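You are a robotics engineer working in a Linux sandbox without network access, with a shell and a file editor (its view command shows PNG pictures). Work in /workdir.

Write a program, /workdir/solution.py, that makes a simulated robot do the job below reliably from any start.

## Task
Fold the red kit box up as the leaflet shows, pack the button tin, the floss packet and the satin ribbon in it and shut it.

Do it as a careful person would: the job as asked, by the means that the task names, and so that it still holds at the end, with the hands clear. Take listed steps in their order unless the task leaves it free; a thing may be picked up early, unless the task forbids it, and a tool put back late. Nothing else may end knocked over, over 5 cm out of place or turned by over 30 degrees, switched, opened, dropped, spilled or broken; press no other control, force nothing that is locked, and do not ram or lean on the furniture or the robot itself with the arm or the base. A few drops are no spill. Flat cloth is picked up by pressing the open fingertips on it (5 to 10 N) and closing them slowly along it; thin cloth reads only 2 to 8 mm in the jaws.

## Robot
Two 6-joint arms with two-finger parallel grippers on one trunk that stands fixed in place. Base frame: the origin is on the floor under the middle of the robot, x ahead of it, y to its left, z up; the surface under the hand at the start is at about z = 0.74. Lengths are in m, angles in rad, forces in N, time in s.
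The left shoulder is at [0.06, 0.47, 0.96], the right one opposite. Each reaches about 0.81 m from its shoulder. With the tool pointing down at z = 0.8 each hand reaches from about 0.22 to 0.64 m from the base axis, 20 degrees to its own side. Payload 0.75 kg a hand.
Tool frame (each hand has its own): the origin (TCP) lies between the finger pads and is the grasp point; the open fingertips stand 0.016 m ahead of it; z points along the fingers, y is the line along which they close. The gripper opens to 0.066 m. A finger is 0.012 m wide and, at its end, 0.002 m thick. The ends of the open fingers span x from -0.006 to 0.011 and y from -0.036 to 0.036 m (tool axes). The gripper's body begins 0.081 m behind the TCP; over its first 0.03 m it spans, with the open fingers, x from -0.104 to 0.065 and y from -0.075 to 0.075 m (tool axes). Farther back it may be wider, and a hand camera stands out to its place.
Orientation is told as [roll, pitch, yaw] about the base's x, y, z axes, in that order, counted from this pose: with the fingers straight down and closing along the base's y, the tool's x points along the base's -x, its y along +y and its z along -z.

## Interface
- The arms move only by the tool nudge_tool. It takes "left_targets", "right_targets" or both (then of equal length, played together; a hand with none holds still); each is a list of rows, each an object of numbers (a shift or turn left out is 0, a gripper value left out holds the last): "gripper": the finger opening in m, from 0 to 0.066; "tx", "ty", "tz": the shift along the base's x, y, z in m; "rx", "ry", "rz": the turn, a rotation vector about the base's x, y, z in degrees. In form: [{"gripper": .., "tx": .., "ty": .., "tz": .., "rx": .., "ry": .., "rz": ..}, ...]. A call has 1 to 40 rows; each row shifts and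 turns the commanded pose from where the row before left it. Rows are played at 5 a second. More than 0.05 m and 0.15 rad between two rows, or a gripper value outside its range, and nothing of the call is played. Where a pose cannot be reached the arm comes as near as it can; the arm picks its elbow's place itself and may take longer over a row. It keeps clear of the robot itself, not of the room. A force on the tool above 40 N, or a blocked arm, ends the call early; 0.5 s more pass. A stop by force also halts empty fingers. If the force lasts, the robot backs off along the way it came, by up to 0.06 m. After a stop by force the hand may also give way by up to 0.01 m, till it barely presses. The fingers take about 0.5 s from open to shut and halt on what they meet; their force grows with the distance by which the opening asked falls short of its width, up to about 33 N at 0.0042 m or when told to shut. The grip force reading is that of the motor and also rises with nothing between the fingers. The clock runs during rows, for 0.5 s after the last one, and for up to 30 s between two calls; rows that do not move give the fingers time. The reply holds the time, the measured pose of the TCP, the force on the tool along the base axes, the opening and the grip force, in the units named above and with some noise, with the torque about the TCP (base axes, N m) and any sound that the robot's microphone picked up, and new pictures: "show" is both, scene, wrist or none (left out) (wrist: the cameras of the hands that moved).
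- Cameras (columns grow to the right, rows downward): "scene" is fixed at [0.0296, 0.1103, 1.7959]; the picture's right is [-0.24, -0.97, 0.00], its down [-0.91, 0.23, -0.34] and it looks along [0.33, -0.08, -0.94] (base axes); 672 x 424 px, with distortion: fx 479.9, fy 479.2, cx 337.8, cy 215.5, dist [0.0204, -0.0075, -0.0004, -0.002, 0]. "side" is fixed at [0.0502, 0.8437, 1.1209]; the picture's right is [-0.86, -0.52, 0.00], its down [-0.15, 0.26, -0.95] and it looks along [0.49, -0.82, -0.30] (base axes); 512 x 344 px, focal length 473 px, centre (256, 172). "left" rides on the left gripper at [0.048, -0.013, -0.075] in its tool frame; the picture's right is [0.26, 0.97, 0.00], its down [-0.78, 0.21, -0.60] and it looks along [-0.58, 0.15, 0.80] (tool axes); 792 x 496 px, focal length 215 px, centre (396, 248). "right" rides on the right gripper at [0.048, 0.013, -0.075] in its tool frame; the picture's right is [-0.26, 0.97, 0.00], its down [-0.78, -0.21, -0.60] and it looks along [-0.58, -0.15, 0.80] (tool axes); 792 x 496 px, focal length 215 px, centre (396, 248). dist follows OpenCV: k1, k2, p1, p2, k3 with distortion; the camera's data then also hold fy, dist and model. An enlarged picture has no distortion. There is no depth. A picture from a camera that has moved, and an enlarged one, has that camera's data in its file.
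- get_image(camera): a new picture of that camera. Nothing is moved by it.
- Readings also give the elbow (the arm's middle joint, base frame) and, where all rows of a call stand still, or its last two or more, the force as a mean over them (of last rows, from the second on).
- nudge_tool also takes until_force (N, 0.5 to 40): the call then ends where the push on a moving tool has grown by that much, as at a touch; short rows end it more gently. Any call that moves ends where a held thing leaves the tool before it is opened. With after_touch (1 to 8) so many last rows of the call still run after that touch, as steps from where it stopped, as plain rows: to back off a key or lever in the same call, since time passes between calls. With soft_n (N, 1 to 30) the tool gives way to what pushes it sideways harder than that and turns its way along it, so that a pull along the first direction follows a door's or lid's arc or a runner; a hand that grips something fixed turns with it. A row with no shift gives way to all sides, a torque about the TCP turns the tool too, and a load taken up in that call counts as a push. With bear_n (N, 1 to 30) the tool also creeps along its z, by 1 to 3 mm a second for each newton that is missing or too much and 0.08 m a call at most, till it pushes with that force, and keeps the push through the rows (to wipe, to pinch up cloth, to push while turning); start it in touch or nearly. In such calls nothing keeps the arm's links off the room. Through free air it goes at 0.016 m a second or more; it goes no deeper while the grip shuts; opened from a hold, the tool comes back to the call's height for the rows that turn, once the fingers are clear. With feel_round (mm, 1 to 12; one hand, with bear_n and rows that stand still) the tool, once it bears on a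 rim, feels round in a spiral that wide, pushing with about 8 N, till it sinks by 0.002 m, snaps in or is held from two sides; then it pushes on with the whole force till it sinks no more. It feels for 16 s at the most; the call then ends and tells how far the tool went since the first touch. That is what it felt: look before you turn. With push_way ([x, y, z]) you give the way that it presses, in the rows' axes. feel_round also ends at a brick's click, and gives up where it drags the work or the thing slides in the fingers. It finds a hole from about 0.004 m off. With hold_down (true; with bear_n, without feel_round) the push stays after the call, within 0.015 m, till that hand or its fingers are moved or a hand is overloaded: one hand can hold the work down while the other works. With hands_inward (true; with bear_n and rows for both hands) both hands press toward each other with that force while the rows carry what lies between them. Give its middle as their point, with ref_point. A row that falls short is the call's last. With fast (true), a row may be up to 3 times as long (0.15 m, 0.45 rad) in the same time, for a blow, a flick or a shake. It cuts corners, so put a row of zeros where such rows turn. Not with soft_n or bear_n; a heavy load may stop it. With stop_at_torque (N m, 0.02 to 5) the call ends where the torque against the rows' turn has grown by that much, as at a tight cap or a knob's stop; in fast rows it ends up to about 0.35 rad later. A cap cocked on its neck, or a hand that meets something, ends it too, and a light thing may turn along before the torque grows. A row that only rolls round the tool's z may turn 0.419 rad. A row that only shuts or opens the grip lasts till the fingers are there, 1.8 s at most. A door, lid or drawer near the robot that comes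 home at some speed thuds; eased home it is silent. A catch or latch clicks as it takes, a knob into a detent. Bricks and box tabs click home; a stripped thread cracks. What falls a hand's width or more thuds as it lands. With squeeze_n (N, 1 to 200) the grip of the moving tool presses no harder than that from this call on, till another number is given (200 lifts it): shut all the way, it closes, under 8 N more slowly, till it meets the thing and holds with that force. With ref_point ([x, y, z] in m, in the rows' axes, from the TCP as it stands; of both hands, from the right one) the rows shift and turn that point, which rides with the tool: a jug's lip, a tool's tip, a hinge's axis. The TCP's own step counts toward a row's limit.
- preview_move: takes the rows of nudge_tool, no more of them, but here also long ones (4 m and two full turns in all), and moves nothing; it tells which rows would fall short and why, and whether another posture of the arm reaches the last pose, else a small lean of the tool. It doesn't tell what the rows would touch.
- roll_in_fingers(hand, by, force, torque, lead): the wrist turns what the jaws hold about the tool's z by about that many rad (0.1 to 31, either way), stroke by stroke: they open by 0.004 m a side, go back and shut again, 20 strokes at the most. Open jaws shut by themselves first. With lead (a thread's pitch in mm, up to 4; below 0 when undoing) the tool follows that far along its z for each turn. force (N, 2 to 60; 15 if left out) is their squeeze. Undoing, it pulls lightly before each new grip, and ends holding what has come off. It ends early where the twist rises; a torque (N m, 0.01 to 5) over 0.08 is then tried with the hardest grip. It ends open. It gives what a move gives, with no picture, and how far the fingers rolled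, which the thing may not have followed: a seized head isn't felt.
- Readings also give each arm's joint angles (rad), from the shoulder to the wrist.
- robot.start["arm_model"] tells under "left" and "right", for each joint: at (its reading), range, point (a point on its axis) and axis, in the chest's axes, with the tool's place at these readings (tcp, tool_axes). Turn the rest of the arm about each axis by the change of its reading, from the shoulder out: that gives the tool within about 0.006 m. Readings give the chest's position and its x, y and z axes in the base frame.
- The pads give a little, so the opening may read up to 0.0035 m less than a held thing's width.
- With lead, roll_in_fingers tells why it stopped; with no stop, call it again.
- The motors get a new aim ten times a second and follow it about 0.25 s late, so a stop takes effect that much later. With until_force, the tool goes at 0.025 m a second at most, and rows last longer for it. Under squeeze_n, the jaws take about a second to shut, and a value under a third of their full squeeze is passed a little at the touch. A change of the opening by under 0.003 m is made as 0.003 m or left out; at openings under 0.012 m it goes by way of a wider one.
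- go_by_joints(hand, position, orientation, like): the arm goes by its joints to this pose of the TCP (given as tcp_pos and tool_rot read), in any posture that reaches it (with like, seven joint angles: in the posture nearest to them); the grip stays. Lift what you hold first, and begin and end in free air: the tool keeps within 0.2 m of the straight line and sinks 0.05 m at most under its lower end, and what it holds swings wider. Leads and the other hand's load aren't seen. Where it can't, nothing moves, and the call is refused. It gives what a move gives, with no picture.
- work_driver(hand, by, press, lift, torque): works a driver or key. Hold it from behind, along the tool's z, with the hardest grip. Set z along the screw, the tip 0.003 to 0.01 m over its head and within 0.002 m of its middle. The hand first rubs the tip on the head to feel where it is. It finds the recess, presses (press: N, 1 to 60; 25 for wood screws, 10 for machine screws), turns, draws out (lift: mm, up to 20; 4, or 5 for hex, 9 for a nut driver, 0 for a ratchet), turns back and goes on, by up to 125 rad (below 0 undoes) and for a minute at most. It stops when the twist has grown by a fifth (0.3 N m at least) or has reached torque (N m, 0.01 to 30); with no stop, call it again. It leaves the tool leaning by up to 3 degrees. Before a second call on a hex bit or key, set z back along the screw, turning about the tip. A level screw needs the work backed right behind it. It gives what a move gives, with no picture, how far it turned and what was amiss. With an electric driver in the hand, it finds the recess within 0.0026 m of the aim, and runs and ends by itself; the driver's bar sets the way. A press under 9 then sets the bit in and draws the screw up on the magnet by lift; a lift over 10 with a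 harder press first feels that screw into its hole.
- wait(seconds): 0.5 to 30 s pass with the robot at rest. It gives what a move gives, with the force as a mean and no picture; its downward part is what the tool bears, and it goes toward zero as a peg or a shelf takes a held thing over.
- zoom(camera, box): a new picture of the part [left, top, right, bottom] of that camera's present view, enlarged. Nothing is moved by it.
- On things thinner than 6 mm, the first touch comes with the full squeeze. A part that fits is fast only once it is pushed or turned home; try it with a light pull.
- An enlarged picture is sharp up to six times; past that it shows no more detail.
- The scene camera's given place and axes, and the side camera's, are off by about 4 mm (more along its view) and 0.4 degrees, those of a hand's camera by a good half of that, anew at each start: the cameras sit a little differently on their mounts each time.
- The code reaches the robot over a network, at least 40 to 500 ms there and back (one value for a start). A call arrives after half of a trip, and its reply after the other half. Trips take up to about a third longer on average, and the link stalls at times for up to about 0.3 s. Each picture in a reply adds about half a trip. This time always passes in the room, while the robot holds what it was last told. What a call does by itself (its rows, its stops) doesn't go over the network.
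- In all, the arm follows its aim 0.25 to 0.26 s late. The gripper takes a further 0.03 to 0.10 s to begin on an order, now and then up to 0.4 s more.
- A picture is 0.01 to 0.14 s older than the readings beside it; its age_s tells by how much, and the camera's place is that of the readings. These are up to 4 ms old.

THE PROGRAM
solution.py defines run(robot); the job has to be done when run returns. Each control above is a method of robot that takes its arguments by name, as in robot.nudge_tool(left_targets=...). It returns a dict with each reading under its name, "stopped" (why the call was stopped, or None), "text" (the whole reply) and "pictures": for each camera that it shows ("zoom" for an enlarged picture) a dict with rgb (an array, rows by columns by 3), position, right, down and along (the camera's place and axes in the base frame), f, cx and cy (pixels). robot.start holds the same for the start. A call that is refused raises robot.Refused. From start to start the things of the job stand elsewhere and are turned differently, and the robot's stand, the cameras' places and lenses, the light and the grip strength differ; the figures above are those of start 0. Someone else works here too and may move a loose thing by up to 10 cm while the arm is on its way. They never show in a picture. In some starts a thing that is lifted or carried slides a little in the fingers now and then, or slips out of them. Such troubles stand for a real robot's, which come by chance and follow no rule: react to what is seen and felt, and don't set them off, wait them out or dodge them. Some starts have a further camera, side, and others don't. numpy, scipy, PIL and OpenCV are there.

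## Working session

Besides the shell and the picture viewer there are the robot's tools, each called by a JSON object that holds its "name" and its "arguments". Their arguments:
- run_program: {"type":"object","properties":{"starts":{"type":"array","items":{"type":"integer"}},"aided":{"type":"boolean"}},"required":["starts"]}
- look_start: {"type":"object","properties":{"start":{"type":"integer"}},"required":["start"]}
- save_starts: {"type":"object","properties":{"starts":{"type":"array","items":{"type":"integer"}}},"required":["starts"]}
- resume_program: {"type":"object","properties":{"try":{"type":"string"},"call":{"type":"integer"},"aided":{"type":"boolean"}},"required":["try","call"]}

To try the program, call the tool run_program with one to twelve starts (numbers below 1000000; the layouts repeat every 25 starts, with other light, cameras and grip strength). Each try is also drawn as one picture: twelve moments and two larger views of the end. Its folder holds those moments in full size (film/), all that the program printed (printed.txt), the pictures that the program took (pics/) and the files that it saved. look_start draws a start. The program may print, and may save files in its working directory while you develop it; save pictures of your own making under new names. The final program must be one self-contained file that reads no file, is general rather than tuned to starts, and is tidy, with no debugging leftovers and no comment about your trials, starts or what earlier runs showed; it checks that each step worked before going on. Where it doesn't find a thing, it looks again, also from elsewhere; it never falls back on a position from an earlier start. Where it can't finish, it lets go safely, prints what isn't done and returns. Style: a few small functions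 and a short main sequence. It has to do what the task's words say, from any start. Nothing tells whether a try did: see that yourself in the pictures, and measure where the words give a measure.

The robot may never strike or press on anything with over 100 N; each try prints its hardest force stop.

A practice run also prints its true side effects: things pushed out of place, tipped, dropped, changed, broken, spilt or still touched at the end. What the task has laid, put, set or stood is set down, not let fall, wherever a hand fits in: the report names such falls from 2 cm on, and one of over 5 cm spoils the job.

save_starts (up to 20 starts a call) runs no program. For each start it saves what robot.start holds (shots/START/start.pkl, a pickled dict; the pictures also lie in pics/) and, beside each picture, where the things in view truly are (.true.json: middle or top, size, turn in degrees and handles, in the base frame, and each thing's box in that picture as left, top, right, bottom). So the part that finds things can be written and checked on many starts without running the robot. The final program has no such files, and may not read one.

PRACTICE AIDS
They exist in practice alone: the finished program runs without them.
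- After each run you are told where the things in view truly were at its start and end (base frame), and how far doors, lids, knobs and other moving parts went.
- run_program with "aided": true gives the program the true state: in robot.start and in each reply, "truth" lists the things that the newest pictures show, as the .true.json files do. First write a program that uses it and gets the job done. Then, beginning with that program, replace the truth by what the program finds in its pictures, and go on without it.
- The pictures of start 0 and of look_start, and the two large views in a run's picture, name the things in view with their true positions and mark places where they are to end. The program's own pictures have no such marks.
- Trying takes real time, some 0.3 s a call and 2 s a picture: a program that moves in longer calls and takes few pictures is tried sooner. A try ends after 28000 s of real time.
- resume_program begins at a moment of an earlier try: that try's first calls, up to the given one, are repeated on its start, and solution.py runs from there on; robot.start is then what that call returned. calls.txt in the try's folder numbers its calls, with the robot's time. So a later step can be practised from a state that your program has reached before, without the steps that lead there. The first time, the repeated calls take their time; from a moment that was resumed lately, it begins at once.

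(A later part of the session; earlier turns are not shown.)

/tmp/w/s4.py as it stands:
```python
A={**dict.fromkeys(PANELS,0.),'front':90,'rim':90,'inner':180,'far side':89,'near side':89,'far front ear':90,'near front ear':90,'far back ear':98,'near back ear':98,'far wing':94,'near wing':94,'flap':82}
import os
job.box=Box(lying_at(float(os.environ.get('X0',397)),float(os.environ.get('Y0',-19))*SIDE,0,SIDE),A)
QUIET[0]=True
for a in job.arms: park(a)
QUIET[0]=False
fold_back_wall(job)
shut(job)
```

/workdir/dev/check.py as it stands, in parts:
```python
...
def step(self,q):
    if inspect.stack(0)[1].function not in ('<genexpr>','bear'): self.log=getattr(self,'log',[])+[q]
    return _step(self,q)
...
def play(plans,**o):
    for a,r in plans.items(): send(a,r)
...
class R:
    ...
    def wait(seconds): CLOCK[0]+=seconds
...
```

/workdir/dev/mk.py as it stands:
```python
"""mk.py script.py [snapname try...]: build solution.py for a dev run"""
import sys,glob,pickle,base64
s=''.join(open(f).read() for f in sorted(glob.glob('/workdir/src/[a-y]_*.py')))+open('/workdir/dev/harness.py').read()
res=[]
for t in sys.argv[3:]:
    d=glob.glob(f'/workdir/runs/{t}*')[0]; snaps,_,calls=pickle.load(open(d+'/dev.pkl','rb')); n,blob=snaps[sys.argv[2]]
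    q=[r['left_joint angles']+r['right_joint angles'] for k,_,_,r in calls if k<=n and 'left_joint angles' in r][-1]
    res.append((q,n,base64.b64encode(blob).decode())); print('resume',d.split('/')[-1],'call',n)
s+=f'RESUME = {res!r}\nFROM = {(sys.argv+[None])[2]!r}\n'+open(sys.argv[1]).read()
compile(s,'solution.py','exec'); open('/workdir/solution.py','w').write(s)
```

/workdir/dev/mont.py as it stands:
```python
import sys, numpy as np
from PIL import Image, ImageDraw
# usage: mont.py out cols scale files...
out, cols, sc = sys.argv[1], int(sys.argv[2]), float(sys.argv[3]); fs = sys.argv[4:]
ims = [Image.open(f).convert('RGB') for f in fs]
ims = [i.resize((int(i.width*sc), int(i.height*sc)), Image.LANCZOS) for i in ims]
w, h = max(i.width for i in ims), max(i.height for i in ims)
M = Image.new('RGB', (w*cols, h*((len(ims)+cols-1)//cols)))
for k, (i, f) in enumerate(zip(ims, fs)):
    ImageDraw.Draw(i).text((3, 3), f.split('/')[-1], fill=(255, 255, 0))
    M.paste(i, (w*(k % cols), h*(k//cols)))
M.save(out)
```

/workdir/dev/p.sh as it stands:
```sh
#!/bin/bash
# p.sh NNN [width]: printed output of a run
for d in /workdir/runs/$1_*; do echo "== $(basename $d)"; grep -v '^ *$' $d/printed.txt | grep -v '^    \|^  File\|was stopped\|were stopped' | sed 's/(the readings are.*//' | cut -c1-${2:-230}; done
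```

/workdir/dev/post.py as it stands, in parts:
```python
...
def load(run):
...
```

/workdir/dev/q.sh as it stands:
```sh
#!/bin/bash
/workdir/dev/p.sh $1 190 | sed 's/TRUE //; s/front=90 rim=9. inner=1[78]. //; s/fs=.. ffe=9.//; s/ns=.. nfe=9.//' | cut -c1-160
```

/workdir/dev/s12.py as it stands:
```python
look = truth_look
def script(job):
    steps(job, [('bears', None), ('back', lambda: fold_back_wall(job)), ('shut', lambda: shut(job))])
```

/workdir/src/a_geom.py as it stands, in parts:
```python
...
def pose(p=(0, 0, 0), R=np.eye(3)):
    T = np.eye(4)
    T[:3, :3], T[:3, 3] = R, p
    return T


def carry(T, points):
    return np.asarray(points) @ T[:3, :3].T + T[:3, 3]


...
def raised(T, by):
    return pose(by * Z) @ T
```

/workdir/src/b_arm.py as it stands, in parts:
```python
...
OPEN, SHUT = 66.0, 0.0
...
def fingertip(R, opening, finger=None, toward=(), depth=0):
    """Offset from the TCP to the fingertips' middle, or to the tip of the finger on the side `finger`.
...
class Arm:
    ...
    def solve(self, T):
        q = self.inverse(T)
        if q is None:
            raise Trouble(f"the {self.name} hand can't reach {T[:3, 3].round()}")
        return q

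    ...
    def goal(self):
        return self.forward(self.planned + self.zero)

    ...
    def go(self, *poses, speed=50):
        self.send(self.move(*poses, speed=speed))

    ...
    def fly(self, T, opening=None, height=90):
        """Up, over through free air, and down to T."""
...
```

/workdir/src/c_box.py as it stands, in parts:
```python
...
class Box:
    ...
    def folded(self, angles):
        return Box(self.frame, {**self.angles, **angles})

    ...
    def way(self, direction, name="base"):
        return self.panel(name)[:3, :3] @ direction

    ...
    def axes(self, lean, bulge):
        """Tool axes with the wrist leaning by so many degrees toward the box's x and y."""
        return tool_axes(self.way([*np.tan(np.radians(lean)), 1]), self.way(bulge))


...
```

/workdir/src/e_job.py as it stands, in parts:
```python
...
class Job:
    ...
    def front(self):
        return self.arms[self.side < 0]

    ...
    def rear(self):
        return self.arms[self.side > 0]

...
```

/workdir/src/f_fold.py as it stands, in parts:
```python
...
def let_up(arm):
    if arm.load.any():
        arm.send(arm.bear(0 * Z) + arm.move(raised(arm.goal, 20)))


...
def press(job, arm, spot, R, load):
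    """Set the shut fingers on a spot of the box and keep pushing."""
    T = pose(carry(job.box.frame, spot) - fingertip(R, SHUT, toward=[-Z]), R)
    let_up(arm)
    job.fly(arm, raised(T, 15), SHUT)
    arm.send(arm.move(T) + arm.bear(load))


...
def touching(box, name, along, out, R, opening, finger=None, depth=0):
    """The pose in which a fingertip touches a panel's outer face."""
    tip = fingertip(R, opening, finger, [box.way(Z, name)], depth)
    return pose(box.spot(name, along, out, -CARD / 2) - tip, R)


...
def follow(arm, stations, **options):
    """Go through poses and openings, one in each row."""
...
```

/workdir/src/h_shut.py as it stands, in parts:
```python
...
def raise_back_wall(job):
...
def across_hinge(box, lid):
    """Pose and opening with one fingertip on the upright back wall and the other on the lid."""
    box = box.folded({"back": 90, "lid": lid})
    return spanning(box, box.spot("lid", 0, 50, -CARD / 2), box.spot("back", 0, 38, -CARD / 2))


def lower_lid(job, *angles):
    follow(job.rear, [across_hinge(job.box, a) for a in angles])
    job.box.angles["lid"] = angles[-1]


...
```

{"name": "resume_program", "arguments": {"try": "044_start0", "call": 304, "aided": true}}

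```text
start 0: the program ran to its end; ended at 883 s after 49 calls; force stops 0; side effects: kit box lid is still touched; picture: runs/046_start0/film.png
truly, at the start (base frame, m): red kit box middle [0.405, 0.036, 0.741], turned 175.0 degrees; button tin middle [0.358, 0.318, 0.749], turned 24.0 degrees; red kit box inside top [0.405, 0.035, 0.742], turned 175.0 degrees; floss packet middle [0.544, 0.387, 0.749], turned -134.0 degrees; satin ribbon middle [0.414, -0.467, 0.749], turned -1.0 degrees; red kit box inner wall middle [0.42, 0.202, 0.741], turned to -0.0 degrees (shut 90.0, open 0.0); red kit box wall top middle [0.417, 0.174, 0.741], turned to -0.0 degrees (shut 90.0, open 0.0); red kit box front wall middle [0.415, 0.146, 0.741], turned to -0.0 degrees (shut 90.0, open 0.0); red kit box left front ear middle [0.521, 0.138, 0.741], turned to -0.0 degrees (shut 90.0, open 0.0); red kit box right back ear middle [0.289, -0.064, 0.741], turned to 0.0 degrees (shut 90.0, open 0.0); red kit box back wall middle [0.396, -0.074, 0.741], turned to -0.0 degrees (shut 90.0, open 0.0); red kit box right lid wing middle [0.288, -0.176, 0.741], turned to 0.0 degrees (shut 90.0, open 0.0); red kit box lid middle [0.386, -0.181, 0.741], turned to 0.0 degrees (shut 90.0, open 0.0); red kit box right front ear middle [0.309, 0.156, 0.741], turned to -0.0 degrees (shut 90.0, open 0.0); red kit box right side middle [0.299, 0.045, 0.741], turned to -0.0 degrees (shut 90.0, open 0.0); red kit box left lid wing middle [0.484, -0.193, 0.741], turned to 0.0 degrees (shut 90.0, open 0.0)
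truly, at the end (base frame, m): red kit box middle [0.382, 0.331, 0.741], turned -176.0 degrees; button tin middle [0.348, 0.436, 0.749], turned 4.0 degrees; red kit box inside top [0.382, 0.329, 0.742], turned -176.0 degrees; floss packet middle [0.544, 0.387, 0.749], turned -134.0 degrees; satin ribbon middle [0.414, -0.467, 0.749], turned -1.0 degrees; red kit box wall top middle [0.377, 0.413, 0.793], turned to 94.4 degrees (shut 90.0, open 0.0); red kit box front wall middle [0.377, 0.415, 0.767], turned to 89.5 degrees (shut 90.0, open 0.0); red kit box inner wall middle [0.377, 0.41, 0.767], turned to 84.7 degrees (shut 90.0, open 0.0); red kit box lid middle [0.394, 0.149, 0.827], turned to 27.2 degrees (shut 90.0, open 0.0); red kit box lid flap middle [0.396, 0.115, 0.906], turned to 83.5 degrees (shut 90.0, open 0.0); red kit box left lid wing middle [0.468, 0.168, 0.842], turned to 94.7 degrees (shut 90.0, open 0.0); red kit box right lid wing middle [0.316, 0.158, 0.842], turned to 92.8 degrees (shut 90.0, open 0.0); red kit box left side middle [0.463, 0.336, 0.767], turned to 89.7 degrees (shut 90.0, open 0.0); red kit box right side middle [0.301, 0.325, 0.767], turned to 89.9 degrees (shut 90.0, open 0.0); red kit box back wall middle [0.389, 0.222, 0.752], turned to 24.7 degrees (shut 90.0, open 0.0); red kit box left back ear middle [0.441, 0.255, 0.767], turned to 97.0 degrees (shut 90.0, open 0.0)
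truly, parts that move: red kit box inner wall turns from 90 (shut) to 0 (open) degrees: -0 at the start, -0 to 84.7 on the way, 84.7 at the end; red kit box wall top turns from 90 (shut) to 0 (open) degrees: -0 at the start, -0 to 94.5 on the way, 94.4 at the end; red kit box front wall turns from 90 (shut) to 0 (open) degrees: -0 at the start, -0 to 89.9 on the way, 89.5 at the end; red kit box left front ear turns from 90 (shut) to 0 (open) degrees: -0 at the start, -0 to 89.6 on the way, 89.6 at the end; red kit box right back ear turns from 90 (shut) to 0 (open) degrees: 0 at the start, 0 to 99.3 on the way, 98.8 at the end; red kit box back wall turns from 90 (shut) to 0 (open) degrees: -0 at the start, -0 to 90.7 on the way, 24.7 at the end; red kit box right lid wing turns from 90 (shut) to 0 (open) degrees: 0 at the start, 0 to 92.8 on the way, 92.8 at the end; red kit box lid turns from 90 (shut) to 0 (open) degrees: 0 at the start, -1 to 59.4 on the way, 27.2 at the end
```

```bash
cd /workdir; dev/q.sh 046; python3 dev/post.py 046 319 360
```

```text
== 046_start0
== resumed #304 t=781
  #312 (397.2,-9.9,0.2) lid=7 flap=68  fbe=98 fw=95  nbe=99 nw=93 
  #318 (397.3,-19.2,0.2) back=19 flap=79  fbe=98 fw=95  nbe=99 nw=93 
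  #322 (397.3,-19.3,0.1) back=19 flap=79  fbe=98 fw=95  nbe=99 nw=93 
  #325 (397.2,-19.2,0.1) back=86 lid=8 flap=79  fbe=98 fw=95  nbe=99 nw=93 
  #330 (397.3,-19.1,0.2) back=34 flap=79  fbe=98 fw=95  nbe=99 nw=93 
== back #330 t=842
  #334 (397.3,-19.2,0.1) back=34 flap=79  fbe=98 fw=95  nbe=99 nw=93 
  #337 (397.2,-19.2,0.1) back=88 lid=4 flap=79  fbe=98 fw=95  nbe=99 nw=93 
  #340 (397.3,-19.2,0.2) back=91 lid=16 flap=79  fbe=98 fw=95  nbe=99 nw=93 
  #344 (391.6,145.2,1.7) back=46 lid=3 flap=79  fbe=97 fw=95  nbe=99 nw=93 
  #347 (391.5,145.2,1.7) back=46 lid=3 flap=79  fbe=97 fw=95  nbe=99 nw=93 
  #350 (383.9,283.6,4.0) back=12 lid=59 flap=87  fbe=97 fw=95  nbe=99 nw=93 
  #353 (376.7,333.1,3.9) back=25 lid=27 flap=84  fbe=97 fw=95  nbe=99 nw=93 
Traceback (most recent call last):
<run_path>.Trouble: the right hand can't reach [393. 113. 805.]
319 r 20 tips [  -0.8 -322.1   38.3] F [-4.2  0.6  4.5] w=0.0 
320 r 6 tips [  -1.6 -285.7   36.5] F [ 4.2 -0.4 -4.8] w=0.0 
323 r 27 tips [  0.2 -85.  100.6] F [-4.8 -3.6  4.2] w=0.0 
327 r 24 tips [  -0.9 -274.1   70.5] F [ 4.   0.5 -6.1] w=0.0 
328 r 8 tips [  -1.3 -324.4   70.2] F [-4.8  2.   3.2] w=0.0 
331 r 14 tips [  -3.5 -300.5   78.1] F [-4.5  1.4  4.5] w=0.0 
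332 r 6 tips [   0.  -267.5   77.5] F [ 3.3 -1.2 -3.2] w=0.0 
335 r 23 tips [  1.7 -86.1 100.9] F [-4.4 -3.3  4.9] w=0.0 
338 r 7 tips [  2.1 -70.7  97.6] [  2.2 -86.8  35.2] F [ 3.7  0.1 -7. ] w=63.7 
341 l 23 tips [  0.4 127.8  92.7] F [ 5.7 -3.  -3.7] w=0.0 
342 r 28 tips [  2.9 -37.2  74.6] [  3.1 -84.9  40.7] F [-1.  -2.  -3.2] w=57.7 
345 l 21 tips [-1.3 64.8 78.3] F [-3.5  1.8  2.5] w=0.0 
348 l 11 tips [ 6.1 71.2 69.4] F [-8.6  4.8 23.9] w=0.0 
348 r 11 tips [  7.7 -36.5  71.6] [  7.5 -88.8  45.4] F [ -8.2 -12.6   4. ] w=57.7 
351 l 22 tips [  0.1 120.5  85.1] F [-2.4 -0.8 -0.5] w=0.0 
```

View /workdir/runs/046_start0/film.png

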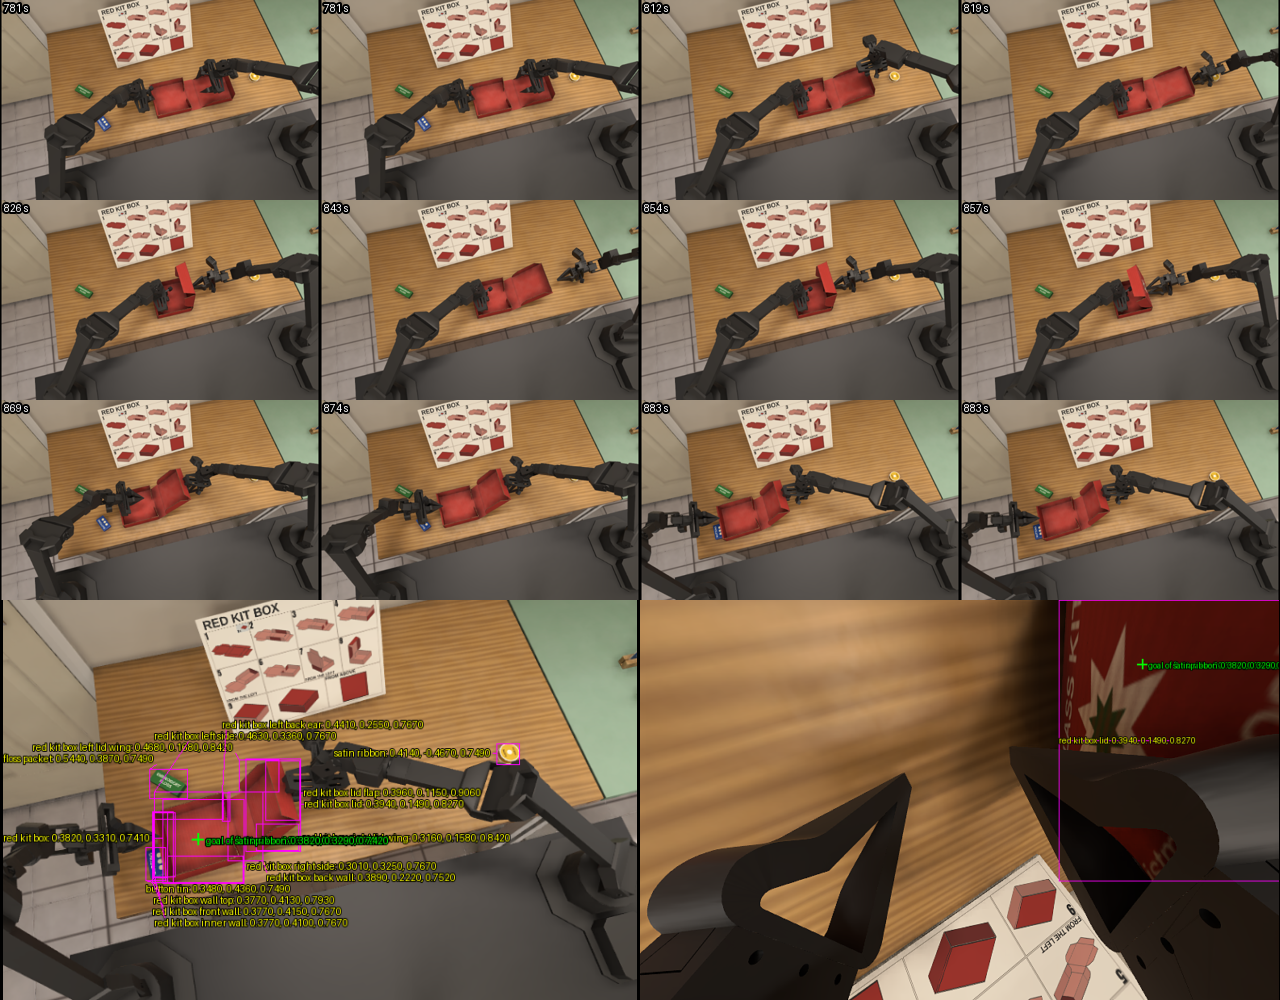

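```bash
cd /workdir && python3 - <<'E'
s=open('src/h_shut.py').read()
i=s.index('def lower_lid(')
s=s[:i]+'''def lower_lid(job, start, stop):
    follow(job.rear, [across_hinge(job.box, a) for a in np.arange(start, stop + 1, 2)])
    job.box.angles["lid"] = stop


def on_flap(box, lid, flap):
    box = box.folded({"back": 90, "lid": lid, "flap": flap})
    return touching(box, "flap", 0, 20, box.axes((0, 52), Y), SHUT, depth=6)


def tuck_flap(job):
    """Bend the flap in, and keep it so till its edge is down behind the front wall."""
    arm, box = job.front, job.box
    arm.go(pose(box.way(30 * Y)) @ arm.goal, pose(box.way(22 * Y)) @ on_flap(box, 68, 70),
           *(on_flap(box, 68, a) for a in np.linspace(70, 116, 6)))
    look(job, arm)
    lids = np.linspace(68, 78, 10)
    play({arm: sum((arm.step(arm.solve(on_flap(box, a, 184 - a))) for a in lids), []),
          job.rear: sum((job.rear.step(job.rear.solve(across_hinge(box, a)[0])) for a in lids), [])})
    look(job, arm)
    arm.go(pose(box.way((0, 50, 30))) @ arm.goal)
    look(job, arm)


def shut(job):
    """One hand brings the lid over, while the other keeps the box from sliding away and tucks the flap in."""
    backstop = touching(job.box, "front", 0, 40, job.box.axes((0, 45), Y), SHUT)
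    let_up(job.front)
    job.fly(job.front, pose(job.box.way(15 * Y)) @ backstop, SHUT)
    job.front.go(backstop)
    raise_back_wall(job)
    look(job, job.front)
    lower_lid(job, 14, 40)
    look(job, job.front)
    lower_lid(job, 40, 68)
    look(job, job.front)
    tuck_flap(job)
    lower_lid(job, 78, 90)
    look(job, job.front)
    job.rear.go(pose(-60 * job.rear.goal[:3, 2]) @ job.rear.goal)
    job.robot.wait(seconds=5)
    look(job, job.front)
    press(job, job.front, (0, 62, 50), job.box.axes((0, 20), Y), -12 * Z)
    look(job, job.rear)
    let_up(job.front)
    job.robot.wait(seconds=20)
    look(job, job.rear)
'''
open('src/h_shut.py','w').write(s)
E
python3 dev/check.py 1 /tmp/w/s4.py | sed -n '12,40p'; sed -i "s/('bears', None), ('back', lambda: fold_back_wall(job))/('back', None)/" dev/s12.py; python3 dev/mk.py dev/s12.py back 046_start0
```

```text
let_up<shut                            F n 8 q2<0.86 q4 0.3 q5 0.77..0.80 q6 2.2 |  | fing rim 15
fly<fly<shut                           F n22 q2<0.82 q4 1.4 q5 0.64..1.19 q6 2.4 | table 29 | fing front 16
go<shut                                F n 4 q2<0.64 q4 1.4 q5 0.62..0.63 q6 1.1 | table 29 | fing front 1
fly<fly<raise_back_wall<shut           L n14 q2<0.69 q4 1.3 q5 1.36..1.49 q6 1.2 | table 30 |
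go<raise_back_wall<shut                L n 6 q2<0.68 q4 1.4 q5 1.36..1.39 q6 1.2 | table 30 |
go<raise_back_wall<shut                L n23 q2<0.68 q4 1.9 q5 1.19..1.39 q6 1.2 | table 30 | body lid 0 fing flap 0
follow<lower_lid<shut                  L n18 q2<0.80 q4 1.9 q5 0.83..1.22 q6 1.2 | table 14 | body lid 23 fing lid 0
follow<lower_lid<shut                  L n18 q2<0.63 q4 1.7 q5 0.61..0.83 q6 0.9 | table 49 | fing lid 0
go<tuck_flap<shut                      F n15 q2<0.63 q4 1.4 q5 0.63..0.74 q6 1.1 | table 29 | fing flap 1
go<tuck_flap<shut                      F n 8 q2<0.61 q4 1.5 q5 0.70..0.77 q6 0.9 | table 39 | fing flap 1
follow<lower_lid<shut                  L n10 q2<0.64 q4 0.6 q5 0.65..0.79 q6 0.6 |  | fing lid 1
go<shut                                L n 9 q2<0.63 q4 0.3 q5 0.80..0.90 q6 0.6 |  | fing back 3
fly<fly<press<shut                     F n12 q2<0.65 q4 1.4 q5 0.77..0.84 q6 2.2 |  | fing lid 13
press<shut                             F n 7 q2<0.67 q4 0.3 q5 0.77..0.80 q6 2.2 |  | fing lid 1
let_up<shut                            F n 8 q2<0.67 q4 0.3 q5 0.79..0.82 q6 2.2 |  | fing lid 3
clock 144
resume 046_start0 call 330
```

{"name": "resume_program", "arguments": {"try": "046_start0", "call": 330, "aided": true}}

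```text
start 0: the program ran to its end; ended at 925 s after 40 calls; force stops 0; side effects: kit box lid is still touched; picture: runs/047_start0/film.png
truly, at the start (base frame, m): red kit box middle [0.405, 0.036, 0.741], turned 175.0 degrees; button tin middle [0.358, 0.318, 0.749], turned 24.0 degrees; red kit box inside top [0.405, 0.035, 0.742], turned 175.0 degrees; floss packet middle [0.544, 0.387, 0.749], turned -134.0 degrees; satin ribbon middle [0.414, -0.467, 0.749], turned -1.0 degrees; red kit box inner wall middle [0.42, 0.202, 0.741], turned to -0.0 degrees (shut 90.0, open 0.0); red kit box wall top middle [0.417, 0.174, 0.741], turned to -0.0 degrees (shut 90.0, open 0.0); red kit box front wall middle [0.415, 0.146, 0.741], turned to -0.0 degrees (shut 90.0, open 0.0); red kit box left front ear middle [0.521, 0.138, 0.741], turned to -0.0 degrees (shut 90.0, open 0.0); red kit box right back ear middle [0.289, -0.064, 0.741], turned to 0.0 degrees (shut 90.0, open 0.0); red kit box back wall middle [0.396, -0.074, 0.741], turned to -0.0 degrees (shut 90.0, open 0.0); red kit box right lid wing middle [0.288, -0.176, 0.741], turned to 0.0 degrees (shut 90.0, open 0.0); red kit box lid middle [0.386, -0.181, 0.741], turned to 0.0 degrees (shut 90.0, open 0.0); red kit box right front ear middle [0.309, 0.156, 0.741], turned to -0.0 degrees (shut 90.0, open 0.0); red kit box right side middle [0.299, 0.045, 0.741], turned to -0.0 degrees (shut 90.0, open 0.0); red kit box left lid wing middle [0.484, -0.193, 0.741], turned to 0.0 degrees (shut 90.0, open 0.0)
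truly, at the end (base frame, m): red kit box middle [0.404, -0.011, 0.741], turned -180.0 degrees; button tin middle [0.358, 0.318, 0.749], turned 24.0 degrees; red kit box inside top [0.404, -0.012, 0.742], turned -180.0 degrees; floss packet middle [0.544, 0.387, 0.749], turned -134.0 degrees; satin ribbon middle [0.414, -0.467, 0.749], turned -1.0 degrees; red kit box lid middle [0.404, -0.068, 0.858], turned to 51.2 degrees (shut 90.0, open 0.0); red kit box wall top middle [0.404, 0.072, 0.793], turned to 94.4 degrees (shut 90.0, open 0.0); red kit box inner wall middle [0.404, 0.069, 0.767], turned to 84.7 degrees (shut 90.0, open 0.0); red kit box front wall middle [0.404, 0.074, 0.767], turned to 89.5 degrees (shut 90.0, open 0.0); red kit box left lid wing middle [0.48, -0.048, 0.85], turned to 94.7 degrees (shut 90.0, open 0.0); red kit box back wall middle [0.404, -0.104, 0.766], turned to 71.7 degrees (shut 90.0, open 0.0); red kit box right lid wing middle [0.328, -0.049, 0.85], turned to 92.8 degrees (shut 90.0, open 0.0); red kit box left back ear middle [0.458, -0.092, 0.767], turned to 91.8 degrees (shut 90.0, open 0.0); red kit box right back ear middle [0.351, -0.092, 0.767], turned to 92.8 degrees (shut 90.0, open 0.0); red kit box lid flap middle [0.404, -0.002, 0.922], turned to 67.6 degrees (shut 90.0, open 0.0); red kit box right side middle [0.323, -0.011, 0.767], turned to 89.9 degrees (shut 90.0, open 0.0)
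truly, parts that move: red kit box inner wall turns from 90 (shut) to 0 (open) degrees: -0 at the start, -0 to 84.7 on the way, 84.7 at the end; red kit box wall top turns from 90 (shut) to 0 (open) degrees: -0 at the start, -0 to 94.5 on the way, 94.4 at the end; red kit box front wall turns from 90 (shut) to 0 (open) degrees: -0 at the start, -0 to 90.3 on the way, 89.5 at the end; red kit box left front ear turns from 90 (shut) to 0 (open) degrees: -0 at the start, -0 to -0 on the way, -0 at the end; red kit box right back ear turns from 90 (shut) to 0 (open) degrees: 0 at the start, 0 to 99.3 on the way, 92.8 at the end; red kit box back wall turns from 90 (shut) to 0 (open) degrees: -0 at the start, -0 to 90.7 on the way, 71.7 at the end; red kit box right lid wing turns from 90 (shut) to 0 (open) degrees: 0 at the start, 0 to 92.8 on the way, 92.8 at the end; red kit box lid turns from 90 (shut) to 0 (open) degrees: 0 at the start, -1 to 83.3 on the way, 51.2 at the end
```

```bash
cd /workdir && dev/q.sh 047; python3 dev/post.py 047 331 375; ls runs/047_start0/pics/*png | xargs -n1 basename | tr '\n' ' '; python3 dev/mont.py /tmp/a.png 3 0.6 $(ls runs/047_start0/pics/*left.png runs/047_start0/pics/*right.png | sort | tail -9)
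```

```text
== 047_start0
== resumed #330 t=843
  #337 (397.3,-19.5,-0.2) back=34 flap=79  fbe=98 fw=95  nbe=99 nw=93 
  #340 (397.3,-19.5,-0.2) back=88 lid=4 flap=79  fbe=98 fw=95  nbe=99 nw=93 
  #343 (398.3,-18.8,0.1) back=91 lid=38 flap=79  fbe=98 fw=95  nbe=99 nw=93 
  #346 (400.2,-18.8,0.5) back=91 lid=65 flap=79  fbe=98 fw=95  nbe=99 nw=93 
  #349 (399.3,-18.8,0.7) back=91 lid=65 flap=108  fbe=98 fw=95  nbe=99 nw=93 
  #352 (400.3,-18.8,0.4) back=91 lid=73 flap=102  fbe=98 fw=95  nbe=99 nw=93 
  #355 (400.3,-18.8,0.4) back=91 lid=73 flap=83  fbe=98 fw=95  nbe=99 nw=93 
  #358 (400.3,-17.2,0.4) back=91 lid=83 flap=65  fbe=98 fw=95  nbe=99 nw=93 
  #362 (400.3,-8.5,0.4) back=72 lid=51 flap=68  fbe=92 fw=95  nbe=93 nw=93 
  #366 (400.3,-8.5,0.4) back=72 lid=51 flap=68  fbe=92 fw=95  nbe=93 nw=93 
  #370 (400.2,-8.2,0.5) back=72 lid=51 flap=68  fbe=92 fw=95  nbe=93 nw=93 
== shut #370 t=925
331 l 8 tips [-4.  17.6 15.2] F [ 4.8 -6.6 -5.1] w=0.0 
332 l 22 tips [  0.  107.3  33.1] F [-4.4  2.4  3.3] w=0.0 
333 l 4 tips [ 1.1 90.9 35.6] F [-5.5  3.7  2.8] w=0.0 
334 r 14 tips [  -1.2 -301.2   78.7] F [-4.1 -0.5  3.7] w=0.0 
335 r 6 tips [  -3.1 -267.8   77. ] F [ 5.3 -1.6 -5.5] w=0.0 
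338 r 23 tips [ -0.4 -85.6 101.4] F [-4.8 -3.3  4.9] w=0.0 
341 r 18 tips [  1.7 -53.7  90.5] [  1.7 -87.8  35.4] F [-1.4 -2.4 -3.9] w=64.0 
344 r 18 tips [  3.  -38.8  74.3] [  3.2 -86.7  40.2] F [-2.1 -1.8 -2.1] w=58.0 
347 l 15 tips [ 3.4 71.1 88.2] F [-4.8  5.4  2.5] w=0.0 
350 l 10 tips [ 2.  78.4 59.6] F [-0.  -0.7  3.1] w=0.0 
350 r 10 tips [  1.8 -34.3  67.6] [  1.7 -86.8  41.1] F [-5.8 -5.9  2.2] w=58.0 
353 l 8 tips [ -0.6 127.7  89.7] F [ 5.7 -4.  -5.4] w=0.0 
356 r 10 tips [  1.1 -33.5  58.3] [  1.5 -84.2  43.5] F [-6.  -6.9  3.3] w=52.0 
359 r 9 tips [  0.  -53.4 111.6] [   0.6 -104.2   97.3] F [ 6.9  5.7 -2.1] w=52.0 
363 l 20 tips [ 0.3 62.4 65.5] F [ 1.2 -0.1  3.1] w=0.0 
364 l 7 tips [-4.5 65.3 39.2] F [ 3.  -1.7  8.3] w=0.0 
367 l 8 tips [-0.1 61.2 70.8] F [ 1.7 -1.2 -4. ] w=0.0 
381_scene.png 387_right.png 388_scene.png 390_left.png 391_scene.png 393_left.png 394_scene.png 396_left.png 397_scene.png 399_left.png 400_scene.png 402_left.png 403_scene.png 405_left.png 406_scene.png 408_left.png 409_scene.png 412_left.png 413_scene.png 416_right.png 417_scene.png 420_right.png 421_scene.png 
```

View /tmp/a.png

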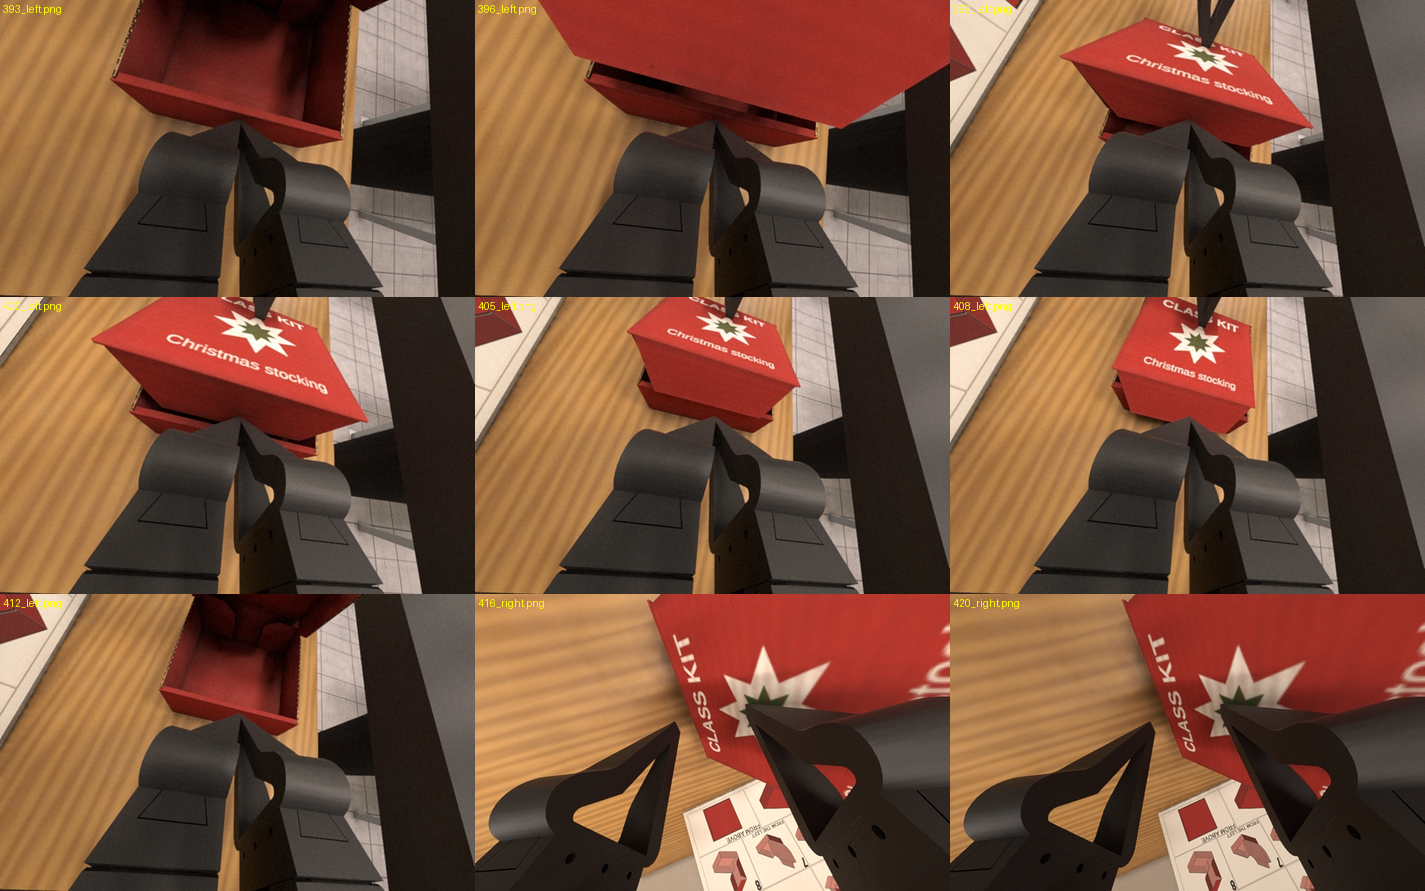

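```bash
cd /workdir && python3 - <<'E'
s=open('src/h_shut.py').read()
i=s.index('def on_flap('); j=s.index('def shut(')
s=s[:i]+'''def tuck_flap(job):
    """Bend the flap in, and keep it so till its edge is down behind the front wall."""
    arm, box, R = job.front, job.box, job.box.axes((0, 52), Y)

    def at(y, z):
        return pose(carry(box.frame, (0, y, z)) - fingertip(R, SHUT), R)

    arm.go(pose(box.way(25 * Y)) @ arm.goal, at(112, 102), at(84, 98), at(70, 92), at(61, 84))
    look(job, arm)
    lids = np.linspace(68, 85, 14)
    play({arm: sum((arm.step(arm.solve(at(*place))) for place in np.linspace((61, 84), (68, 64), 14)), []),
          job.rear: sum((job.rear.step(job.rear.solve(across_hinge(box, a)[0])) for a in lids), [])})
    look(job, arm)
    arm.go(at(120, 95))
    look(job, arm)


'''+s[j:].replace('lower_lid(job, 78, 90)','lower_lid(job, 85, 93)').replace("job.rear.go(pose(-60 * job.rear.goal[:3, 2]) @ job.rear.goal)","job.rear.go(pose(job.box.way((0, -15, 0))) @ raised(job.rear.goal, 15), pose(job.box.way((0, -100, 90))) @ job.rear.goal)")
open('src/h_shut.py','w').write(s)
E
python3 dev/mk.py dev/s12.py back 046_start0
```

```text
resume 046_start0 call 330
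```

{"name": "resume_program", "arguments": {"try": "046_start0", "call": 330, "aided": true}}

```text
start 0: the program ran to its end; ended at 926 s after 40 calls; force stops 0; side effects: none; picture: runs/048_start0/film.png
truly, at the start (base frame, m): red kit box middle [0.405, 0.036, 0.741], turned 175.0 degrees; button tin middle [0.358, 0.318, 0.749], turned 24.0 degrees; red kit box inside top [0.405, 0.035, 0.742], turned 175.0 degrees; floss packet middle [0.544, 0.387, 0.749], turned -134.0 degrees; satin ribbon middle [0.414, -0.467, 0.749], turned -1.0 degrees; red kit box inner wall middle [0.42, 0.202, 0.741], turned to -0.0 degrees (shut 90.0, open 0.0); red kit box wall top middle [0.417, 0.174, 0.741], turned to -0.0 degrees (shut 90.0, open 0.0); red kit box front wall middle [0.415, 0.146, 0.741], turned to -0.0 degrees (shut 90.0, open 0.0); red kit box left front ear middle [0.521, 0.138, 0.741], turned to -0.0 degrees (shut 90.0, open 0.0); red kit box right back ear middle [0.289, -0.064, 0.741], turned to 0.0 degrees (shut 90.0, open 0.0); red kit box back wall middle [0.396, -0.074, 0.741], turned to -0.0 degrees (shut 90.0, open 0.0); red kit box right lid wing middle [0.288, -0.176, 0.741], turned to 0.0 degrees (shut 90.0, open 0.0); red kit box lid middle [0.386, -0.181, 0.741], turned to 0.0 degrees (shut 90.0, open 0.0); red kit box right front ear middle [0.309, 0.156, 0.741], turned to -0.0 degrees (shut 90.0, open 0.0); red kit box right side middle [0.299, 0.045, 0.741], turned to -0.0 degrees (shut 90.0, open 0.0); red kit box left lid wing middle [0.484, -0.193, 0.741], turned to 0.0 degrees (shut 90.0, open 0.0)
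truly, at the end (base frame, m): red kit box middle [0.402, -0.016, 0.741], turned -180.0 degrees; button tin middle [0.358, 0.318, 0.749], turned 24.0 degrees; red kit box inside top [0.402, -0.017, 0.742], turned -180.0 degrees; floss packet middle [0.544, 0.387, 0.749], turned -134.0 degrees; satin ribbon middle [0.414, -0.467, 0.749], turned -1.0 degrees; red kit box wall top middle [0.401, 0.067, 0.793], turned to 94.4 degrees (shut 90.0, open 0.0); red kit box lid flap middle [0.401, 0.061, 0.768], turned to 87.5 degrees (shut 90.0, open 0.0); red kit box inner wall middle [0.401, 0.064, 0.767], turned to 84.7 degrees (shut 90.0, open 0.0); red kit box front wall middle [0.401, 0.069, 0.767], turned to 89.5 degrees (shut 90.0, open 0.0); red kit box lid middle [0.402, -0.021, 0.792], turned to 92.5 degrees (shut 90.0, open 0.0); red kit box left lid wing middle [0.478, -0.017, 0.771], turned to 94.7 degrees (shut 90.0, open 0.0); red kit box right lid wing middle [0.325, -0.018, 0.771], turned to 92.8 degrees (shut 90.0, open 0.0); red kit box left side middle [0.483, -0.015, 0.767], turned to 89.7 degrees (shut 90.0, open 0.0); red kit box right side middle [0.321, -0.016, 0.767], turned to 89.9 degrees (shut 90.0, open 0.0); red kit box back wall middle [0.402, -0.101, 0.767], turned to 88.4 degrees (shut 90.0, open 0.0); red kit box right back ear middle [0.349, -0.095, 0.767], turned to 97.1 degrees (shut 90.0, open 0.0)
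truly, parts that move: red kit box inner wall turns from 90 (shut) to 0 (open) degrees: -0 at the start, -0 to 84.7 on the way, 84.7 at the end; red kit box wall top turns from 90 (shut) to 0 (open) degrees: -0 at the start, -0 to 94.5 on the way, 94.4 at the end; red kit box front wall turns from 90 (shut) to 0 (open) degrees: -0 at the start, -0 to 90.3 on the way, 89.5 at the end; red kit box left front ear turns from 90 (shut) to 0 (open) degrees: -0 at the start, -0 to 89.6 on the way, 89.6 at the end; red kit box right back ear turns from 90 (shut) to 0 (open) degrees: 0 at the start, 0 to 99.3 on the way, 97.1 at the end; red kit box back wall turns from 90 (shut) to 0 (open) degrees: -0 at the start, -0 to 90.7 on the way, 88.4 at the end; red kit box right lid wing turns from 90 (shut) to 0 (open) degrees: 0 at the start, 0 to 92.8 on the way, 92.8 at the end; red kit box lid turns from 90 (shut) to 0 (open) degrees: 0 at the start, -0.7 to 92.6 on the way, 92.5 at the end
```

```bash
cd /workdir && dev/q.sh 048; python3 dev/post.py 048 345 375; python3 dev/mont.py /tmp/a.png 3 0.6 $(ls runs/048_start0/pics/*left.png runs/048_start0/pics/*right.png | sort | tail -6)
```

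```text
== 048_start0
== resumed #330 t=843
  #337 (397.2,-19.5,-0.2) back=34 flap=79  fbe=98 fw=95  nbe=99 nw=93 
  #340 (397.3,-19.5,-0.2) back=88 lid=4 flap=79  fbe=98 fw=95  nbe=99 nw=93 
  #343 (398.3,-18.8,0.1) back=91 lid=37 flap=79  fbe=98 fw=95  nbe=99 nw=93 
  #346 (399.3,-18.8,0.8) back=91 lid=65 flap=79  fbe=98 fw=95  nbe=99 nw=93 
  #349 (399.3,-18.5,0.5) back=91 lid=65 flap=125  fbe=98 fw=95  nbe=99 nw=93 
  #352 (400.2,-15.1,0.3) back=90 lid=77 flap=130  fbe=98 fw=95  nbe=99 nw=93 
  #355 (400.2,-15.1,0.3) back=89 lid=80 flap=96  fbe=98 fw=95  nbe=99 nw=93 
  #358 (400.2,-13.8,0.4) back=89 lid=91 flap=89  fbe=98 fw=95  nbe=99 nw=93 
  #362 (399.2,-14.2,0.3) back=88 lid=91 flap=89  fbe=98 fw=95  nbe=98 nw=93 
  #366 (399.2,-14.2,0.3) back=90 lid=93 flap=88  fbe=98 fw=95  nbe=97 nw=93 
  #370 (398.2,-13.5,0.5) back=88 lid=92 flap=88  fbe=98 fw=95  nbe=97 nw=93 
== shut #370 t=926
347 l 17 tips [ 2.7 62.2 79.8] F [-4.5  5.6  2.6] w=0.0 
350 l 14 tips [ 2.3 70.8 57.6] F [-0.3 -0.3  2.7] w=0.0 
350 r 14 tips [  1.5 -32.3  64.2] [  2.  -87.3  43.4] F [-6.5 -6.8  3.6] w=58.0 
353 l 9 tips [ -2.4 116.8  89.3] F [ 5.5 -4.1 -5.4] w=0.0 
356 r 8 tips [  1.2 -34.1  53.9] [  1.4 -84.7  41.8] F [-3.7 -4.1  1.8] w=51.2 
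359 r 16 tips [   0.5 -136.8  143.3] [   0.7 -187.1  131.1] F [ 7.2  6.2 -1. ] w=51.0 
363 l 12 tips [-1.2 61.3 65.4] F [-2.1  3.7  1.2] w=0.0 
364 l 7 tips [-1.9 62.5 46.8] F [ 0.8 -1.  12.8] w=0.0 
367 l 8 tips [ 1.2 60.3 71.8] F [ 3.2 -1.9 -3.1] w=0.0 
```

View /tmp/a.png

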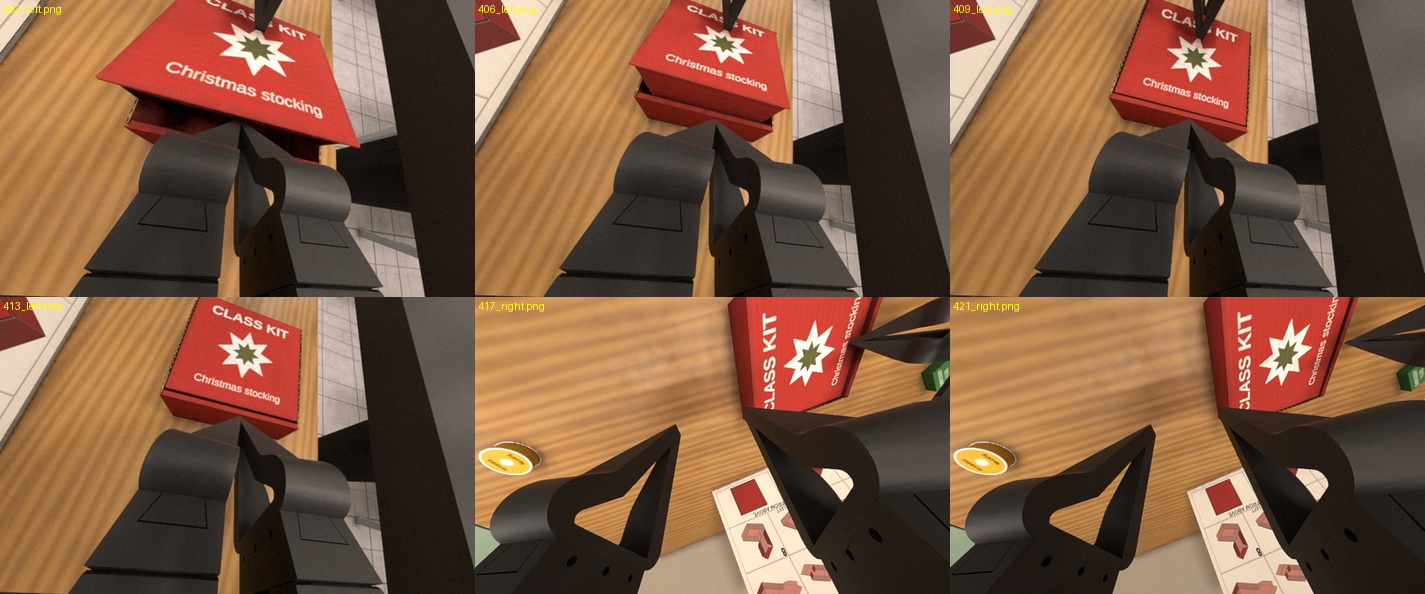

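```bash
cd /workdir
cp -r src /tmp/w/src_048; ls shots shots/0 shots/0/pics; python3 - <<'E'
import json,glob,numpy as np
for s in sorted(int(d.split('/')[-1]) for d in glob.glob('/workdir/shots/*')):
    seen={}
    for f in glob.glob(f'/workdir/shots/{s}/pics/*.true.json'):
        t=json.load(open(f)); t=t if isinstance(t,list) else t.get('things',t)
        for x in t: seen[x['name']]=x
    if s==0: print(seen['button tin']); print(list(seen))
    o=[]
    for n in ('red kit box','button tin','floss packet','satin ribbon'):
        x=seen.get(n)
        if x:
            c=np.array(x['centre'])*1000; r=np.hypot(c[0]-60,abs(c[1])-470)
            o.append(f"{n.split()[-1]} ({c[0]:.0f},{c[1]:.0f},{c[2]-740:.0f}) {x.get('turn', x.get('yaw'))} r{r:.0f} {np.round(np.array(x['size'])*1000)}")
    print(s,' | '.join(o))
E
```

```text
shots:
0
1
10
11
2
3
4
5
6
7
8
9

shots/0:
pics
start.pkl

shots/0/pics:
000_left.json
000_left.png
000_left.true.json
000_right.json
000_right.png
000_right.true.json
000_scene.json
000_scene.png
000_scene.true.json
000_side.json
000_side.png
000_side.true.json
{'name': 'button tin', 'centre': [0.358, 0.318, 0.749], 'size': [0.07, 0.042, 0.018], 'yaw': 24.0, 'tilt': 0, 'foot_top_z': [0.74, 0.758], 'box': [413, 0, 460, 78]}
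['red kit box', 'button tin', 'red kit box inside', 'floss packet', 'satin ribbon', 'red kit box inner wall', 'red kit box wall top', 'red kit box front wall', 'red kit box left front ear', 'red kit box right back ear', 'red kit box back wall', 'red kit box right lid wing', 'red kit box lid', 'red kit box right front ear', 'red kit box right side', 'red kit box left lid wing']
0 box (405,36,1) 175.0 r554 [162. 169.   2.] | tin (358,318,9) 24.0 r335 [70. 42. 18.] | packet (544,387,9) -134.0 r491 [85. 36. 18.] | ribbon (414,-467,9) -1.0 r354 [50. 50. 18.]
1 box (461,30,1) -174.0 r595 [162. 169.   2.] | tin (603,357,9) 53.0 r555 [70. 42. 18.] | packet (401,294,9) -65.0 r384 [85. 36. 18.] | ribbon (402,-429,9) -56.0 r344 [50. 50. 18.]
2 box (369,84,1) 161.0 r494 [162. 169.   2.] | tin (514,343,9) -37.0 r471 [70. 42. 18.] | packet (376,350,9) -64.0 r338 [85. 36. 18.] | ribbon (601,-417,9) -30.0 r544 [50. 50. 18.]
3 box (502,200,1) 161.0 r518 [162. 169.   2.] | tin (600,381,11) 104.0 r547 [70. 42. 18.] | packet (718,427,9) -29.0 r659 [85. 36. 18.] | ribbon (455,-302,9) -123.0 r429 [50. 50. 18.]
4 box (460,158,1) 160.0 r507 [162. 169.   2.] | tin (624,294,10) 162.0 r591 [70. 42. 18.] | packet (367,383,9) 165.0 r319 [85. 36. 18.] | ribbon (441,-321,9) 167.0 r409 [50. 50. 18.]
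5 box (452,90,1) 4.0 r546 [162. 169.   2.] | tin (322,495,9) 65.0 r263 [70. 42. 18.] | packet (470,531,9) 169.0 r415 [85. 36. 18.] | ribbon (466,-221,9) 75.0 r476 [50. 50. 18.]
6 box (443,-66,1) 5.0 r557 [162. 169.   2.] | tin (654,322,9) 73.0 r612 [70. 42. 18.] | packet (349,343,9) 29.0 r316 [85. 36. 18.] | ribbon (470,-402,9) 156.0 r416 [50. 50. 18.]
7 box (459,79,1) -176.0 r559 [162. 169.   2.] | tin (623,314,9) -178.0 r584 [70. 42. 18.] | packet (489,352,9) -9.0 r445 [85. 36. 18.] | ribbon (565,-452,9) 145.0 r505 [50. 50. 18.]
8 box (357,119,1) -40.0 r460 [162. 169.   2.] | tin (320,353,9) 16.0 r285 [70. 42. 18.] | packet (385,513,9) -75.0 r328 [85. 36. 18.] | ribbon (573,-221,9) 169.0 r570 [50. 50. 18.]
9 box (436,-56,1) 11.0 r559 [162. 169.   2.] | tin (652,386,9) 138.0 r598 [70. 42. 18.] | packet (439,378,9) 170.0 r390 [85. 36. 18.] | ribbon (473,-321,9) -15.0 r439 [50. 50. 18.]
10 box (483,45,1) -174.0 r600 [162. 169.   2.] | tin (686,218,9) -99.0 r675 [70. 42. 18.] | packet (600,321,9) -133.0 r560 [85. 36. 18.] | ribbon (487,-374,9) -15.0 r438 [50. 50. 18.]
11 box (436,205,1) 169.0 r460 [162. 169.   2.] | tin (302,509,9) -132.0 r245 [70. 42. 18.] | packet (311,430,9) 3.0 r254 [85. 36. 18.] | ribbon (435,-315,9) -163.0 r406 [50. 50. 18.]
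```

```bash
cd /workdir && python3 dev/mont.py /tmp/a.png 3 0.8 $(for s in 0 1 2 3 4 5 6 7 8 9 10 11; do echo shots/$s/pics/000_scene.png; done)
```

```text
(no output)
```

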